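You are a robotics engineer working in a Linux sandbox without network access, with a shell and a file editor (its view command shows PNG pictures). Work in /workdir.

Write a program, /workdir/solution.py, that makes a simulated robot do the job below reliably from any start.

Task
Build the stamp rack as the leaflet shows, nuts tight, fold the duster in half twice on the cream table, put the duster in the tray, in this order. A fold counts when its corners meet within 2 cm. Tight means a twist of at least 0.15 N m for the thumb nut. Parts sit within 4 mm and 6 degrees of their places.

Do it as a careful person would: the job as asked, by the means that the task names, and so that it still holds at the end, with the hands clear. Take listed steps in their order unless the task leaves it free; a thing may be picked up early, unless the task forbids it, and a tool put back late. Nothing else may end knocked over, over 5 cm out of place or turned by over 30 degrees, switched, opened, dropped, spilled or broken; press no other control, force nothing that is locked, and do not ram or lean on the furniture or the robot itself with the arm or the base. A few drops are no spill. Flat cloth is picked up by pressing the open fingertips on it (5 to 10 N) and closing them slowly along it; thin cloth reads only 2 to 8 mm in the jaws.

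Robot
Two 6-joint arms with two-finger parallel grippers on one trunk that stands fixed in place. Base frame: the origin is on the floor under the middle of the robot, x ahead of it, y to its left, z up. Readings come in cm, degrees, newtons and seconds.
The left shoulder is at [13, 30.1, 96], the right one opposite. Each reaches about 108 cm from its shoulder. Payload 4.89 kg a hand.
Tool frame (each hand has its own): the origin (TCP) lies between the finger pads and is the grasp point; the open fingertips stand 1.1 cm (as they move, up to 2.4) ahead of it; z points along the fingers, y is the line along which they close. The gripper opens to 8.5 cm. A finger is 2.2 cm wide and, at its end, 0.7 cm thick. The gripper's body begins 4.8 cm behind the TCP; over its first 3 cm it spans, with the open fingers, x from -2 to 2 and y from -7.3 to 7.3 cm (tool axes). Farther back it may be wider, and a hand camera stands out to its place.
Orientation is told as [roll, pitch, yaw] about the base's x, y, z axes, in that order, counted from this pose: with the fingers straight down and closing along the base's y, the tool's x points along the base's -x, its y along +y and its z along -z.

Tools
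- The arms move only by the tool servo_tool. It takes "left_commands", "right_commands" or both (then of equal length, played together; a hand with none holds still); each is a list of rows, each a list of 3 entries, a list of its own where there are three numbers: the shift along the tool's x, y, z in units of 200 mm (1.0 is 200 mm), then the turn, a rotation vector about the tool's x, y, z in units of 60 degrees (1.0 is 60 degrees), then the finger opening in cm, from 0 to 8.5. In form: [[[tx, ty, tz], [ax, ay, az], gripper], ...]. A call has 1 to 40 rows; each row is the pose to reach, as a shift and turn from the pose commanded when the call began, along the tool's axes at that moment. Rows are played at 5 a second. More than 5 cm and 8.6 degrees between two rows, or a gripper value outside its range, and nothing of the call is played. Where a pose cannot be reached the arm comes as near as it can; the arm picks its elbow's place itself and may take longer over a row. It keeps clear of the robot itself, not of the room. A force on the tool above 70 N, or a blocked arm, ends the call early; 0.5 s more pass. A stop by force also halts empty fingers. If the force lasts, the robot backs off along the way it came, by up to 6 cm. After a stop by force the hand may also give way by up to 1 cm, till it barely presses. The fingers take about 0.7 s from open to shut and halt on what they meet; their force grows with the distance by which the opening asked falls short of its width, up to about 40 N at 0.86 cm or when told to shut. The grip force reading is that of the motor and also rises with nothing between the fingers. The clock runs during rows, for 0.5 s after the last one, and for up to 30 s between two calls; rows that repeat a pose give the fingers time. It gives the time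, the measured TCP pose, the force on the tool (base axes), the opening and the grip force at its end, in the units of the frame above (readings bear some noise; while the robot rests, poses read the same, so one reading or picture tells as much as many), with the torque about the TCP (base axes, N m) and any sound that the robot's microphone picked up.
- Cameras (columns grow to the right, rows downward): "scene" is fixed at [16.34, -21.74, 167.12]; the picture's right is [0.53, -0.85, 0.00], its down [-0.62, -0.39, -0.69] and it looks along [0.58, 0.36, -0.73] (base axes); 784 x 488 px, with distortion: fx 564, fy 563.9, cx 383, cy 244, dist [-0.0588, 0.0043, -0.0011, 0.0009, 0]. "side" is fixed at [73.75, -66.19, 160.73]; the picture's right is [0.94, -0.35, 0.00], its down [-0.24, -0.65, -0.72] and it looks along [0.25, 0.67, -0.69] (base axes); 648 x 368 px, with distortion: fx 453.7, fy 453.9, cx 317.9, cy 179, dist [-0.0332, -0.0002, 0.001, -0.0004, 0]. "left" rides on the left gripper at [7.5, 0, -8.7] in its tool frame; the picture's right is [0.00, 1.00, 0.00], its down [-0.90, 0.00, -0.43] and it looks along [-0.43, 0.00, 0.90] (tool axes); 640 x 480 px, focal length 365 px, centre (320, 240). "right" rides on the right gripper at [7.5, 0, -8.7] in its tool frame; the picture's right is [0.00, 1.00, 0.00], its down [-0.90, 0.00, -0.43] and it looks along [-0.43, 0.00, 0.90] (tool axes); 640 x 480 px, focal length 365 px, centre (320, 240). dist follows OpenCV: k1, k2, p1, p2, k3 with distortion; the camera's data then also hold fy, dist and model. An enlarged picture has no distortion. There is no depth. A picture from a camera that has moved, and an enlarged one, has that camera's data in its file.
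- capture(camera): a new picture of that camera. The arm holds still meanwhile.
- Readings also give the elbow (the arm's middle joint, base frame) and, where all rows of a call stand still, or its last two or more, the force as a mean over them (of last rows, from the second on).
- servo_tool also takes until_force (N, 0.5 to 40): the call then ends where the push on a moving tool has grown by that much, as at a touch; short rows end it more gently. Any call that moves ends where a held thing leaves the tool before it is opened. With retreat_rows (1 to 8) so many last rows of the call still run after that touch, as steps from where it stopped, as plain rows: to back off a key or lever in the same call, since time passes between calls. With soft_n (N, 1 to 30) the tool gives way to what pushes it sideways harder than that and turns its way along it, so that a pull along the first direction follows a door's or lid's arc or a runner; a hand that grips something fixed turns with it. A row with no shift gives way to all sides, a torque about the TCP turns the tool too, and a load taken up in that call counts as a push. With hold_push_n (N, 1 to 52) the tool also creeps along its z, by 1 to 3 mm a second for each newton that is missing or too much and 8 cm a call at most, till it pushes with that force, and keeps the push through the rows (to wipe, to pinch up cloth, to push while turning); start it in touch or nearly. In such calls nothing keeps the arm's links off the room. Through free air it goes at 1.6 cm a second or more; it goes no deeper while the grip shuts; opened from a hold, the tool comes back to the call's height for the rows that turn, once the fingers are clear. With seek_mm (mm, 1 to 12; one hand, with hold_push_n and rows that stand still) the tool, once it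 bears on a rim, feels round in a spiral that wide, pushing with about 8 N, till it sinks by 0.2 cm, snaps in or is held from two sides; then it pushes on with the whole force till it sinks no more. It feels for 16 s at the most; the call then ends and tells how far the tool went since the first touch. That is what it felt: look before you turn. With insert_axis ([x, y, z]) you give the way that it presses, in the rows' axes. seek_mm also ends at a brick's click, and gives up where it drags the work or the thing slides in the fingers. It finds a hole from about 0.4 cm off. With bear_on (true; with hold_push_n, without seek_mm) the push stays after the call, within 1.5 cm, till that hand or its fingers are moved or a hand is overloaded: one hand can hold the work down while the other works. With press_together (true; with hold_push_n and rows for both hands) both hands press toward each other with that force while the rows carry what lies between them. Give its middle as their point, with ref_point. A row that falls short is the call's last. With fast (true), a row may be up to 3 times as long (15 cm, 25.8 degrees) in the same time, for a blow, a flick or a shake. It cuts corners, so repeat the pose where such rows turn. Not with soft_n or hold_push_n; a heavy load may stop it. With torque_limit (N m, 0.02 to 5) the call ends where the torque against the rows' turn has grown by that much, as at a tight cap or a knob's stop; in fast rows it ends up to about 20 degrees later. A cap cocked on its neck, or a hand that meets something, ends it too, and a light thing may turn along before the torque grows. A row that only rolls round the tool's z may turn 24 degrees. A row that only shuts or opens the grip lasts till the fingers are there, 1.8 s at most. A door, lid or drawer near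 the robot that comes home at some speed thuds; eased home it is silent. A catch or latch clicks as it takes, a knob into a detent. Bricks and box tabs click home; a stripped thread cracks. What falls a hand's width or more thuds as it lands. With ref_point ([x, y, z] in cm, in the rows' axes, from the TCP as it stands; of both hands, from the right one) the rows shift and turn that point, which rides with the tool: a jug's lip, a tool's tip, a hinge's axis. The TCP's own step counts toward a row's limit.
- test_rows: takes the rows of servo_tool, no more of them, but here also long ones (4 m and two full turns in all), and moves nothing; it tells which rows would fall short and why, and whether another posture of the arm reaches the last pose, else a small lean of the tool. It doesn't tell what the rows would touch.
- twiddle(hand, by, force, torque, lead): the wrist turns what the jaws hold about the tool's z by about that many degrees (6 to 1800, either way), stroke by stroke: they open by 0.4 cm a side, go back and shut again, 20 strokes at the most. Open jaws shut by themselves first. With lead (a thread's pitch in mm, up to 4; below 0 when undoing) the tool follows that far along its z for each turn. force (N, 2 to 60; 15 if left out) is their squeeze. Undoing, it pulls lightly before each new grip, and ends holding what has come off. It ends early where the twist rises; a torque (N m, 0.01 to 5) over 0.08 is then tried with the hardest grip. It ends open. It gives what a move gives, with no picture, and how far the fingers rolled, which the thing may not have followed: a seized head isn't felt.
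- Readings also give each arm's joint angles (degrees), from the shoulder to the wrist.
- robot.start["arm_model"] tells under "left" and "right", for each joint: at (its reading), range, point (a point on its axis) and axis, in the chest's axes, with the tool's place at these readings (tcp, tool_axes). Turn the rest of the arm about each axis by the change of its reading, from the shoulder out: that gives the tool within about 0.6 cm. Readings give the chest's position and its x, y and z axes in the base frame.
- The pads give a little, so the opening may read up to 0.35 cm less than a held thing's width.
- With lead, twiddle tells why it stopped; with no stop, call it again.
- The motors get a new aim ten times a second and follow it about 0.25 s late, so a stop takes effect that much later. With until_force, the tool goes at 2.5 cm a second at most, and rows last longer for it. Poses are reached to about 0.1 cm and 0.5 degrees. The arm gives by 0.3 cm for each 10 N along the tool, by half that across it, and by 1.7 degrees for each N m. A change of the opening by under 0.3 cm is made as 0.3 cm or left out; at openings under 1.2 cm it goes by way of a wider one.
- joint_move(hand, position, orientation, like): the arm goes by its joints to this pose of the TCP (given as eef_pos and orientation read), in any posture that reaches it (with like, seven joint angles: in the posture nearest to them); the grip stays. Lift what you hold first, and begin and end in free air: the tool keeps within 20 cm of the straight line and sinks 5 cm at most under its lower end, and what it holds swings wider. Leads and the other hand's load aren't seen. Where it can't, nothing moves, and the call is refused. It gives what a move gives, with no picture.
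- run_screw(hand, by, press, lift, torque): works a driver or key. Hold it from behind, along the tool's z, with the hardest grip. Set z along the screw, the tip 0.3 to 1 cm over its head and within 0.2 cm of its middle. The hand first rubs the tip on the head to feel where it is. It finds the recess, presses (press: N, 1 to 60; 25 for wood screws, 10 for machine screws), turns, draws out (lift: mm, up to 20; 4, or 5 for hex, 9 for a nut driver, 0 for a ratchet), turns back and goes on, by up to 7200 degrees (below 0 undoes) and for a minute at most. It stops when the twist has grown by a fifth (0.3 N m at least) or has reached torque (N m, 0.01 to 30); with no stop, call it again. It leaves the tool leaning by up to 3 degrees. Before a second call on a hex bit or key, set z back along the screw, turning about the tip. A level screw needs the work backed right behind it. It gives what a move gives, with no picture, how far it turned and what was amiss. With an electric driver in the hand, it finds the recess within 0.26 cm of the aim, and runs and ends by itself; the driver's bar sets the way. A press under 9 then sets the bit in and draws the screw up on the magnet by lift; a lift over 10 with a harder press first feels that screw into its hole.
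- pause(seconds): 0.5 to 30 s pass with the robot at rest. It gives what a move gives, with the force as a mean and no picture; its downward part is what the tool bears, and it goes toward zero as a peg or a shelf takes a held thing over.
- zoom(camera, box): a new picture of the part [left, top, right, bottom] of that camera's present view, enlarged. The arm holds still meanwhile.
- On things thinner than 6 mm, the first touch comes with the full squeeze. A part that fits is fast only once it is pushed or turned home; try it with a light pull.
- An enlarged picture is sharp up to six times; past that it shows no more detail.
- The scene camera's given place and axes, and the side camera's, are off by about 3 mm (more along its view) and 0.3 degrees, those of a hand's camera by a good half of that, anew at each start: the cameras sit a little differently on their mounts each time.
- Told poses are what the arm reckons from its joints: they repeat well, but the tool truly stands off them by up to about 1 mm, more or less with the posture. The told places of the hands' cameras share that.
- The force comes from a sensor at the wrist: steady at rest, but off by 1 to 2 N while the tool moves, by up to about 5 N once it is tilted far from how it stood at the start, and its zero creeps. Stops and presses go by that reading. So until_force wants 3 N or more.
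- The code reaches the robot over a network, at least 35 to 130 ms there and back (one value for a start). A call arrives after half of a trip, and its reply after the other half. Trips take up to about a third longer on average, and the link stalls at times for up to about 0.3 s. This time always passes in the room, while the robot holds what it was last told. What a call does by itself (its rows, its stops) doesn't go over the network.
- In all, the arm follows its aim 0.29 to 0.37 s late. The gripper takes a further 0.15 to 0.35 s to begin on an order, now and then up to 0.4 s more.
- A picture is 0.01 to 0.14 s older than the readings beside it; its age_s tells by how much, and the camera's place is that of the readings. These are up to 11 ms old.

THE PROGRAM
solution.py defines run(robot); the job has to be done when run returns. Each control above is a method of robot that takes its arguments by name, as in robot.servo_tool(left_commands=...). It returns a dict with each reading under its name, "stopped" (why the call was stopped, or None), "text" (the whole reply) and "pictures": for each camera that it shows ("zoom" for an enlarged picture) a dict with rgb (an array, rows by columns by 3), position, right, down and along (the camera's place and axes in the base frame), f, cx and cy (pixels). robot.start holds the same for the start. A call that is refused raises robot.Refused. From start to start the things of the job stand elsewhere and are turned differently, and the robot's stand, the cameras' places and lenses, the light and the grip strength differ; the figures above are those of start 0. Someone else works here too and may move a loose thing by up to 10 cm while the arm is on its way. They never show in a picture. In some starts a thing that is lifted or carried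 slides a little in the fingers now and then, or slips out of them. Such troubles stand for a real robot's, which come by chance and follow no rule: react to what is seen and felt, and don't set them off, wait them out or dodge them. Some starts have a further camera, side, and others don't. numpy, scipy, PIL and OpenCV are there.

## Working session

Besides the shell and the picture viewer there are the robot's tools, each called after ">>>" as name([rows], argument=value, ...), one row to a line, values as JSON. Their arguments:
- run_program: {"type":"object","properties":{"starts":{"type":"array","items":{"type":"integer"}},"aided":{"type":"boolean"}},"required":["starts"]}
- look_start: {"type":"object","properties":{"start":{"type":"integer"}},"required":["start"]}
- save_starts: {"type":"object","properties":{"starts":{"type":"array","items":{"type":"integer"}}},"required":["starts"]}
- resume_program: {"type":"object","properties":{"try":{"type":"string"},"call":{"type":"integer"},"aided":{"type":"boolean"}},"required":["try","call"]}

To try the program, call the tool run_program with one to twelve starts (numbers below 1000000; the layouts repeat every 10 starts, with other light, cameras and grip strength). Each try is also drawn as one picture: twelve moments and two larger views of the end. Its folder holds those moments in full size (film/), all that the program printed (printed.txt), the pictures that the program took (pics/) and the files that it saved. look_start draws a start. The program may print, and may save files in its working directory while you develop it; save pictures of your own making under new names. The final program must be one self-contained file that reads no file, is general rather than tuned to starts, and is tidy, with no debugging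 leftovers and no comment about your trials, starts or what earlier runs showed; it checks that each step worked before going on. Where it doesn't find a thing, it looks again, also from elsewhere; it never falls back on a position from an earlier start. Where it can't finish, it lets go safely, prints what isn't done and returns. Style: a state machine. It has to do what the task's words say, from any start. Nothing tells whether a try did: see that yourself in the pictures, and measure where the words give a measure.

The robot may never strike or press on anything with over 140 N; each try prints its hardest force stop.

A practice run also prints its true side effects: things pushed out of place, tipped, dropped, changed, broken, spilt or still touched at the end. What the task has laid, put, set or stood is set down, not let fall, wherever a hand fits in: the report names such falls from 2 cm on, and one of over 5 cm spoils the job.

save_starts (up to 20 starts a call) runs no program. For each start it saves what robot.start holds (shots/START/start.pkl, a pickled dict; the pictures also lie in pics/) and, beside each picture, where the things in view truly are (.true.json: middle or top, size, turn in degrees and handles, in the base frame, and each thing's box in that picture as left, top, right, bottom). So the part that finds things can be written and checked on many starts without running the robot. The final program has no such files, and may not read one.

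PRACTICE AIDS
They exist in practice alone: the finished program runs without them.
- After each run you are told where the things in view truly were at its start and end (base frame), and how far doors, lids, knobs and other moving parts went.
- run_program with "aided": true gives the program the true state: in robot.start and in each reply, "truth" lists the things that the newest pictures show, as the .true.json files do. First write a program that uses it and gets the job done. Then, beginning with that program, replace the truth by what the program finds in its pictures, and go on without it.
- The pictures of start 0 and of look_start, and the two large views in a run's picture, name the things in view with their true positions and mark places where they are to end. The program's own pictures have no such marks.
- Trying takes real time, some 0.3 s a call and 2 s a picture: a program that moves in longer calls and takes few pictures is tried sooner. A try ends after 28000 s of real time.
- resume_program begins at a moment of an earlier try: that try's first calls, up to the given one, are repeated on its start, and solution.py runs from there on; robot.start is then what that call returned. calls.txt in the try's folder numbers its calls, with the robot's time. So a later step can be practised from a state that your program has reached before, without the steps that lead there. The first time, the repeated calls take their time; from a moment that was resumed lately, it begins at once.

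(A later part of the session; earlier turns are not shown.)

```bash
cd /workdir && cat src/80_cloth.py src/75_outline.py
```

```text
# ---------------------------------------------------------------- handling cloth

LONG, SHORT, LAYER = 35.4, 24.3, 0.12
GATHER = 5.0


class Pinch(namedtuple("Pinch", "mark offset inward spins")):
    """Where and how to pinch up cloth.

    mark: a tip of the outline; offset: from there to the middle between the open fingertips; inward: the direction
    toward the rest of the cloth; spins: the yaws that the hand may take, counted from that direction.
    """

    @property
    def point(self):
        return self.mark + self.offset

    @property
    def scoops(self):
        """Whether the outer finger pushes the cloth's edge up against the inner one, which stays where it is."""
        return self.spins == ACROSS

    def drift(self, closing):
        """How the hand moves while the fingers close by so much."""
        return self.inward * closing / 2 * self.scoops


def tip_pinch(tip):
    return Pinch(tip.point, 3.2 * tip.inward, tip.inward, (0, 180))


def corner_pinch(tip):
    return Pinch(tip.point, 0.5 * tip.inward, tip.inward, ACROSS)


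def tips_at(point, yaw=0.0, lean=0.0, toward=0.0):
    """Like hand_pose, with the shut fingertips at the point."""
    return hand_pose(point, yaw, lean, toward) @ pose(-Z * fingertip(0))


class ClothHandler:
    """Finds, grips, shakes and lays down the duster with both hands."""

    def __init__(self, rig, bench):
        self.rig, self.bench = rig, bench
        self.left, self.right = self.arms = rig.left, rig.right
        self.tray = Part("tray", "blue")
        self.front = None
        # For each hand that holds the duster, its yaw while the duster hangs between the two.
        self.holding = {}

    @property
    def lane(self):
        """The right and left end of the free stretch of table between the tray and the board."""
        left = self.bench.board.cloud[:, 1].min()
        return max(left - 46, -999 if self.tray.pose is None else self.tray.cloud[:, 1].max()), left

    @property
    def span(self):
        """The distance between the fingertips of the two hands."""
        return norm(self.left.tip - self.right.tip)

    def side(self, arm):
        return 1 if arm is self.left else -1

    def other(self, arm):
        return self.right if arm is self.left else self.left

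    def travel(self, goals, opening):
        """Take empty hands to their poses, over the rack's height; an idle hand gets out of the way."""
        ways = {}
        for arm in filter(lambda arm: arm not in self.holding, self.arms):
            y = self.lane[1] + 8 if arm is self.left else self.lane[0] - 20
            goal = goals.get(arm, hand_pose((self.front - 1, y, TABLE + 24)))
            height = max(min(arm.aim[2, 3], goal[2, 3]), TABLE + 18)
            ends = [shifted(end, Z * max(height - end[2, 3], 0)) for end in (arm.aim, goal)]
            far = norm((goal[:3, 3] - arm.aim[:3, 3])[:2]) > 6
            ways[arm] = [arm.drawn_in(frame) for frame in (ends if far else [arm.aim, goal]) + [goal]]
        self.rig.follow(self.rig.together(ways, 4.5, opening, rest=1))

    def carry(self, ways, step=3.0, rest=1):
        """Take the hands through their poses and check that they still hold the duster."""
        try:
            self.rig.follow(self.rig.together(ways, step, rest=rest))
        finally:
            self.note("carry", *[f"{arm.side} {arm.opening} {arm.force}" for arm in self.holding], "")  #DEV
            self.check_hold()

    def check_hold(self):
        held = {arm: yaw for arm, yaw in self.holding.items() if arm.opening > 0.4 * LAYER}
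        if len(held) < len(self.holding):
            self.holding = held
            raise Slipped("the duster is not in the fingers")

    def outline(self, view, z=TABLE + 0.2):
        rack = [part for part in self.bench.known() if part.colour in ("walnut", "red")]
        try:  #DEV
            outline = None; outline = Outline(view, "red", z, rack)  #DEV
        finally:  #DEV
            self.draw(view, outline)  #DEV
        return Outline(view, "red", z, rack)

    def look_down(self, arm, x, y, height):
        """A picture from above a place, which is so far beyond the table's front edge."""
        self.travel({arm: hand_pose((self.front + x, y, TABLE + height))}, WIDE)
        return self.rig.look(arm)

    def find_front(self):
        """Measure where the table's front edge is."""
        self.front, y = self.bench.limits[0][0], np.mean(self.lane)
        self.front = table_edge(self.look_down(self.left, 6, y, 30), (self.front, y))
        self.note("front", self.front)  #DEV

    def find_tray(self):
        """Look for the tray to the right of the lane, from several places if need be."""
        for y in self.bench.board.middle[1] - np.array([70, 84, 56]):
            with suppress(Setback):
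                return self.update_tray(self.look_down(self.right, 16, y, 44), level((self.front + 20, y, TABLE)), 0.4)
        raise Setback("the tray is nowhere to be found")

    def update_tray(self, view, guess, share):
        """Find the tray in a view that shows at least some share of it. Returns how far it is from the guess."""
        frame, shown = find_square(view, "blue", TRAY_SIDE, shifted(guess, TRAY_RIM * Z), 20)
        self.note("tray", frame[:3, 3], bearing(frame[:3, 0]), shown); self.draw(view, None)  #DEV
        if shown < share:
            raise Setback("the tray is not in sight")
        self.tray.pose = shifted(frame, -TRAY_RIM * Z)
        self.bench.fixtures = [self.tray]
        return norm(apply(self.tray.pose, self.tray.shape.hull) - apply(guess, self.tray.shape.hull)).max()

    def pinch_pose(self, arm, pinch):
        """The cost and the pose of the hand that makes a pinch most easily, or None."""
        pressing = [pinch.inward] if pinch.scoops else [cross(Z, pinch.inward), cross(pinch.inward, Z)]
        if min(pinch.point[0] + GATHER / 2 * finger[0] for finger in pressing) < self.front + 0.5:
            return None
        planner, space, options, inward = Planner(self.bench, arm), Space(self.bench), [], bearing(pinch.inward)
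        for spin, slant in itertools.product(pinch.spins, (0, 12, -12, 24, -24, 36, -36)):
            frame = hand_pose(pinch.point, inward + spin, 1.3 * pinch.scoops, inward) @ pose(0, turn(Y * slant))
            frame = frame @ pose((0.75 * np.sign(slant), 0, -fingertip(GATHER)))
            way = [shifted(frame, by) for by in (0.6 * Z, 0.6 * Z + pinch.drift(GATHER), 7 * Z)]
            strains = [planner.strain(at) for at in way]
            if None not in strains and all(space.admits_hand(arm, at, GATHER, 0.5) for at in way):
                options.append((max(strains) + abs(slant) / 2, frame))
        return min(options, key=lambda option: option[0], default=None)

    def pinch_poses(self, pinches):
        options = {arm: self.pinch_pose(arm, pinch) for arm, pinch in pinches.items()}
        if None in options.values():
            raise Setback("the hand cannot get at the duster there")
        return {arm: frame for arm, (_, frame) in options.items()}

    def pinch(self, pinches):
        """Press the open fingertips on the cloth and close them slowly along it."""
        frames = self.pinch_poses(pinches)
        self.carry({arm: [shifted(frame, 1.5 * Z)] for arm, frame in frames.items()}, 2.5, 0)
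        self.rig.play(self.rig.together({arm: [shifted(frame, -0.2 * Z)] for arm, frame in frames.items()}, 0.45),
                      until_force=6)
        self.note("touch", *[f"{arm.side} {arm.force} {arm.torque} {arm.position - frames[arm][:3, 3]} {lean_and_yaw(arm.pose)[0]}" for arm in pinches])  #DEV
        for _ in range(4):
            tracks = {}
            for arm, pinch in pinches.items():
                first = min(arm.opening, GATHER)
                gaps = [first] * 5 + list(np.linspace(first, 1.3 * (first > 1.3), 10)) + [0.0] * 6
                tracks[arm] = [(shifted(arm.aim, pinch.drift(first - gap))
                                @ pose(Z * (fingertip(first) - fingertip(gap))), order)
                               for gap, order in zip(gaps, gaps[1:] + [0.0])]
            if not self.rig.play(tracks, hold_push_n=8):
                break
        self.note("pinched", *[f"{arm.side} {arm.opening} {arm.force} {arm.position} {norm(lean_and_yaw(arm.aim)[0]):.0f}" for arm in pinches])  #DEV
        for arm, pinch in pinches.items():
            spin = wrap(lean_and_yaw(arm.aim)[1] - bearing(pinch.inward))
            self.holding[arm] = spin if pinch.scoops else spin - 90 * self.side(arm)
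        self.carry({arm: [shifted(arm.aim, 2.0 * Z + 0.6 * pinch.inward)] for arm, pinch in pinches.items()}, 1.0)

    def hover(self, pinches, within):
        """Go over the pinches. Returns them as set right by a look from close by."""
        height = max(7.0, *(norm(pinch.offset) - 3 for pinch in pinches.values()))
        self.travel({arm: shifted(frame, height * Z) for arm, frame in self.pinch_poses(pinches).items()}, GATHER)
        return {arm: pinch._replace(mark=self.outline(self.rig.look(arm)).tip_near(pinch.mark, within).point)
                for arm, pinch in pinches.items()}

    def clamp(self, arm, y, yaw, layers):
        """Grip the layers that stick out over the table's front edge, with one finger under them.

        The hand points as nearly straight ahead as the arm's length allows. Returns that bearing.
        """
        for toward in range(0, 40, 5):
            shut = tips_at((self.front - 0.2 - toward / 55, y, TABLE + 0.1), yaw + toward, 55, toward)
            if arm.reaches(shut, 1.5):
                break
        ahead, gaps = heading(toward), (7, 6, 5, 4, 3, 2, 1.2, 0, 0, 0)
        frames = [shifted(shut @ pose(Z * (fingertip(0) - fingertip(gap))), gap * (0.25 * ahead + 0.12 * Z))
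                  for gap in gaps]
        self.rig.move(arm, [shifted(shut, (-10, -14, 8))], 4.5, gaps[0])
        self.carry({arm: [shifted(frames[0], -7 * ahead - 0.5 * Z), frames[0]]})
        self.draw(self.rig.look(arm), None)  #DEV
        self.rig.play({arm: zip(frames, gaps[1:] + (0,))})
        self.rig.set_grip(arm, 0.0)
        self.note("clamped", toward, arm.opening, arm.force); self.draw(self.rig.look(arm), None)  #DEV
        self.holding[arm] = yaw
        self.check_hold()
        if arm.opening < 0.7 * layers * LAYER:
            raise Setback("the duster's corners do not all lie together")
        return toward

    def catch(self, arm):
        """Take the lowest tip of the duster while it hangs from the other hand. Returns whether the fingers got it."""
        tip, views = at_height(self.other(arm).tip, TABLE + 37), []
        toward = arm.outward(tip) + 8 * self.side(arm)
        for yaw in (toward, toward - 15, toward + 15):
            eye = at_height(tip - 24 * heading(yaw), max(tip[2] - 2, TABLE + 14))
            self.travel({arm: hand_pose(eye, yaw, 65, yaw) @ pose(-CAMERA)}, WIDE)
            self.check_hold()
            views.append(self.rig.look(arm))
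            self.draw(views[-1], None)  #DEV
            tip = lowest_point(views[1:] or views, "red", tip)
        way = [hand_pose(tip + 1.4 * Z - back * heading(toward), toward, 80, toward) for back in (9.0, 0.5)]
        if not all(arm.reaches(frame) and Space(self.bench).admits_hand(arm, frame, WIDE, 0.5) for frame in way):
            raise Setback("the hand cannot get at the duster's lowest tip")
        self.carry({arm: way}, 2.5, 2)
        self.rig.set_grip(arm, 0.0)
        self.note("caught", arm.opening, self.span)  #DEV
        if arm.opening < 0.4 * LAYER:
            self.rig.move(arm, way[:1], grip=WIDE)
            return False
        self.holding[arm] = -90 * self.side(arm)
        return True

    def let_go(self, *arms):
        """Open these hands, or all that hold the duster, and draw them back."""
        arms = arms or list(self.holding)
        self.holding = {arm: yaw for arm, yaw in self.holding.items() if arm not in arms}
        self.watch(arms)  #DEV
        self.rig.play({arm: [(arm.aim, gap) for gap in (1.3, 1.5, 2.9, 4.4, 5.8, 5.8)] for arm in arms})
        self.watch(arms)  #DEV
        self.carry({arm: [arm.drawn_in(arm.aim @ pose(-6 * Z))] for arm in arms}, 2.0, 0)

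    def slip_off(self, arm, opening, *shifts):
        """Open a hand a little and draw it off the cloth's edge."""
        del self.holding[arm]
        self.rig.set_grip(arm, opening)
        self.carry({arm: [arm.drawn_in(shifted(arm.aim, shift)) for shift in shifts]}, 1.5, 0)

    def reaching(self, arm, point, yaw=None, spare=1.0):
        """The pose with the shut fingertips at a point, leant outward no more than the arm's length demands."""
        yaw = self.holding[arm] if yaw is None else yaw
        for lean, twist in itertools.product(range(0, 80, 5), (0, 15, -15)):
            frame = tips_at(point, yaw + twist, lean, arm.outward(point))
            if arm.reaches(frame, spare):
                break
        return frame

    def shake(self, arm):
        """Swing a hand to and fro, so that folds fall out of what hangs from it."""
        shifts = (7, 7, -7, -7) * 3 + (0,) * 4
        self.rig.play({arm: [(shifted(arm.aim, shift * Y), 0.0) for shift in shifts]}, fast=True)

    def abreast(self, x, height, span):
        """The poses of both hands side by side over the lane, so far beyond the table's front edge."""
        y = min(np.mean(self.lane), self.lane[1] - span / 2 - 3)
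        return {arm: self.reaching(arm, (self.front + x, y + self.side(arm) * span / 2, TABLE + height))
                for arm in self.arms}

    def carry_both(self, stages, step=3.0, rest=1):
        self.carry({arm: [stage[arm] for stage in stages] for arm in self.arms}, step, rest)

    def stretch(self, height, widest):
        """Lift the duster between both hands and draw it just taut. Returns the hands' distance."""
        raised = {arm: arm.drawn_in(shifted(arm.aim, Z * max(TABLE + 10 - arm.tip[2], 0))) for arm in self.arms}
        self.carry_both([raised, self.abreast(15, height, max(self.span - 2.5, 21))], 4.0)
        apart = {arm: [frame] for arm, frame in self.abreast(15, height, widest).items()}
        self.rig.play(self.rig.together(apart, 0.25), until_force=4)
        self.check_hold()
        pull = max(self.right.force[1] - self.left.force[1], 0) / 2
        span = self.span - min(pull / 6, 1.5)
        self.note("taut", self.span, pull, span)  #DEV
        self.carry_both([self.abreast(15, height, span - 0.6)], rest=0)
        return span

    def draw_on(self, span, farthest):
        """Draw what hangs between the hands over the table's front edge, which wipes it smooth, and lay it down.

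        The hands go so many cm beyond the edge, or as far as the rack and the tray leave room for them.
        """
        space = Space(self.bench)
        for last, low in itertools.product(np.arange(farthest, min(farthest - 0.1, 15), -0.5), (1.2, 2.8)):
            if all(space.admits_hand(arm, shifted(frame, up * Z), GATHER + 0.8, 0.7) for up in (0, 3, 6)
                   for arm, frame in self.abreast(last, low, span).items()):
                break
        else:
            raise Setback("there is no room to lay the duster down")
        self.note("last", last, low)  #DEV
        way = (-11, self.left.tip[2] - TABLE - 1), (-11, 13), (-5.5, 7), (last - 5, 4), (last, low)
        stages = [self.abreast(x, height, span) for x, height in way]
        self.carry_both(stages[:3], 3.5, 0)
        self.carry_both(stages[3:], 2.0)

    def set_down(self):
        """Lift whatever the hands hold, lay it on the lane well clear of the table's edge, and let go."""
        if len(self.holding) > 1:
            self.let_go(self.right)
        self.travel({}, WIDE)
        for arm in list(self.holding):
            way = [(self.front + x, np.mean(self.lane), TABLE + z) for x, z in ((14, 44), (16, 20), (24, 3))]
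            raised = at_height(arm.tip, max(arm.tip[2], TABLE + 12))
            self.carry({arm: [self.reaching(arm, point) for point in [raised, *way]]})
            self.let_go()

    def note(self, *a): pass  #DEV
    def draw(self, *a): pass  #DEV
    def probe(self, *a): pass  #DEV
    def watch(self, *a): pass  #DEV
# ---------------------------------------------------------------- silhouettes

# inward: the direction that halves the angle; sharpness: by how much the outline turns right at the point.
Tip = namedtuple("Tip", "point inward angle sharpness")


def silhouette(view, colour, others=()):
    """The pixels round the largest thing of a colour, other parts of a like colour left out."""
    mask = (view.likeness(colour) > 0.5).astype(np.uint8) * view.clear
    for part in others:
        hull = view.project(apply(part.pose, part.shape.hull))
        cv2.fillConvexPoly(mask, cv2.convexHull(hull.round().astype(np.int32)), 0)
    mask = cv2.morphologyEx(mask, cv2.MORPH_CLOSE, np.ones((3, 3), np.uint8))
    contours = cv2.findContours(mask, cv2.RETR_EXTERNAL, cv2.CHAIN_APPROX_NONE)[0]
    contour = max(contours, key=cv2.contourArea, default=None)
    if contour is None or cv2.contourArea(contour) < 1500:
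        raise Setback(f"nothing large and {colour} is in sight")
    return np.r_[contour[:, 0], contour[:1, 0]]


def lowest_point(views, colour, guess):
    """The lowest point of a thing that hangs before the cameras; the guess fills in what they cannot tell."""
    weight = np.diag([1e-3, 1e-3, 0.0])
    total = weight @ guess
    for view in views:
        rays = unit(view.rays(silhouette(view, colour)))
        ray = unit(rays[rays[:, 2] < rays[:, 2].min() + 0.006].mean(0))
        off_ray = np.eye(3) - np.outer(ray, ray)
        weight, total = weight + off_ray, total + off_ray @ view.eye
    return np.linalg.solve(weight, total)


class Outline:
    """The silhouette of the largest thing of a colour in a view, laid onto a level plane."""

    PITCH = 0.1

    def __init__(self, view, colour, z, others=()):
        ring = view.onto(silhouette(view, colour, others), z)
        run = np.r_[0, np.cumsum(norm(np.diff(ring, axis=0)))]
        ring = np.column_stack([np.interp(np.arange(0, run[-1], self.PITCH), run, column) for column in ring.T])
        self.points = gaussian_filter1d(ring, 1.0, axis=0, mode="wrap")
        self.free = pick_pixels(cv2.erode(view.clear, np.ones((7, 7), np.uint8)), view.project(self.points)) > 0
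        self.polygon = self.points[:, :2].astype(np.float32)
        self.area = cv2.contourArea(self.polygon)
        (x, y), sides, angle = cv2.minAreaRect(self.polygon)
        self.length, self.width = max(sides), min(sides)
        self.frame = level((x, y, z), wrap(angle + 90 * (sides[0] > sides[1]), 180))

    def depth(self, point):
        """How far inside the silhouette a point is (below zero: outside)."""
        return cv2.pointPolygonTest(self.polygon, (float(point[0]), float(point[1])), True)

    def legs(self, length):
        return [unit(np.roll(self.points, side * round(length / self.PITCH), 0) - self.points) for side in (1, -1)]

    @cached_property
    def tips(self):
        """The places where the outline comes to a point."""
        wide, close = (np.degrees(np.arccos(np.clip((a * b).sum(1), -1, 1))) for a, b in map(self.legs, (2.5, 0.7)))
        inward, blunt = unit(sum(self.legs(4.0))), wide + 0.5 * close
        peaks = np.flatnonzero((blunt == -maximum_filter1d(-blunt, 41, mode="wrap")) & (wide < 150) & self.free)
        return [Tip(self.points[k], inward[k], wide[k], 180 - close[k])
                for k in peaks if self.depth(self.points[k] + inward[k]) > 0]

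    def tip_near(self, point, within):
        tips = [tip for tip in self.tips if norm((tip.point - point)[:2]) < within]
        if not tips:
            raise Setback("the duster's corner is no longer where it was")
        return min(tips, key=lambda tip: norm((tip.point - point)[:2]) + tip.angle / 40)

    def corner_pairs(self, shortest, longest, bluntest=122):
        """The pairs of roughly square tips that are so far apart, the left one first."""
        corners = sorted((tip for tip in self.tips if 62 < tip.angle < bluntest), key=lambda tip: -tip.point[1])
        return [(a, b) for a, b in itertools.combinations(corners, 2) if shortest < norm(a.point - b.point) < longest]

    def bend(self, a, b):
        """Where the outline between two tips is farthest from the straight line, and how far that is."""
        first, last = sorted(np.argmin(norm(self.points - tip.point)) for tip in (a, b))
        arc = min(self.points[first:last + 1], np.r_[self.points[last:], self.points[:first + 1]], key=len)
        distances = segment_distance(arc, a.point, b.point)
        return arc[distances.argmax()], distances.max()

    def across(self, a, b):
        """The direction that leads squarely from the line between two tips into the silhouette."""
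        normal = unit(cross(Z, b.point - a.point))
        return normal * np.sign(normal @ (self.frame[:3, 3] - a.point))


def hem_strength(view, start, direction):
    """How clearly the edge of a layer of cloth shows on the layer under it, from a point in about a direction."""
    along, aside = np.arange(0.6, 7, 0.05)[:, None, None], np.arange(-1.2, 1.21, 0.04)[:, None]
    strengths = []
    for angle in bearing(direction) + np.arange(-15, 16, 2):
        points = start + along * heading(angle) + aside * heading(angle + 90)
        profile = np.log(pick_pixels(view.image[..., 0], view.project(points)) + 0.02).mean(0)
        strengths.append(np.abs(gaussian_filter1d(profile, 1.5) - gaussian_filter1d(profile, 6))[18:-18].max())
    return max(strengths)


def table_edge(view, guess):
    """How far ahead of the robot the table's top begins; the guess is a point near that edge."""
    xs, ys = np.meshgrid(guess[0] + np.arange(-11, 11, 0.05), guess[1] + np.arange(-25, 25, 0.5), indexing="ij")
    points = np.stack([xs, ys, np.full(xs.shape, TABLE)], -1)
    brightness = np.log(pick_pixels(view.image, view.project(points)).min(-1) + 0.1)
    steps = np.median(gaussian_filter1d(brightness, 3, axis=0, order=1) * view.shows(points - X), axis=1)
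    return xs[steps.argmax(), 0]


def find_square(view, colour, side, guess, within):
    """The level pose of a square thing near a guessed one, and the share of it that shows."""
    steps = np.arange(-within - side / 2, within + side / 2, side / 63)
    local = np.stack([*np.meshgrid(steps, steps), np.zeros((len(steps),) * 2)], -1)
    found = []
    for angle in range(-45, 45, 3):
        frame = guess @ level((0, 0, 0), angle)
        points = apply(frame, local)
        votes = view.shows(points) * (view.colour_at(colour, points) - view.colour_at("table", points))
        scores = cv2.blur(votes, (63, 63), borderType=cv2.BORDER_CONSTANT) - norm(local) / 1000 - abs(angle) / 5000
        found.append((pose(points.reshape(-1, 3)[scores.argmax()], frame[:3, :3]), scores.max()))
    return max(found, key=lambda entry: entry[1])
```

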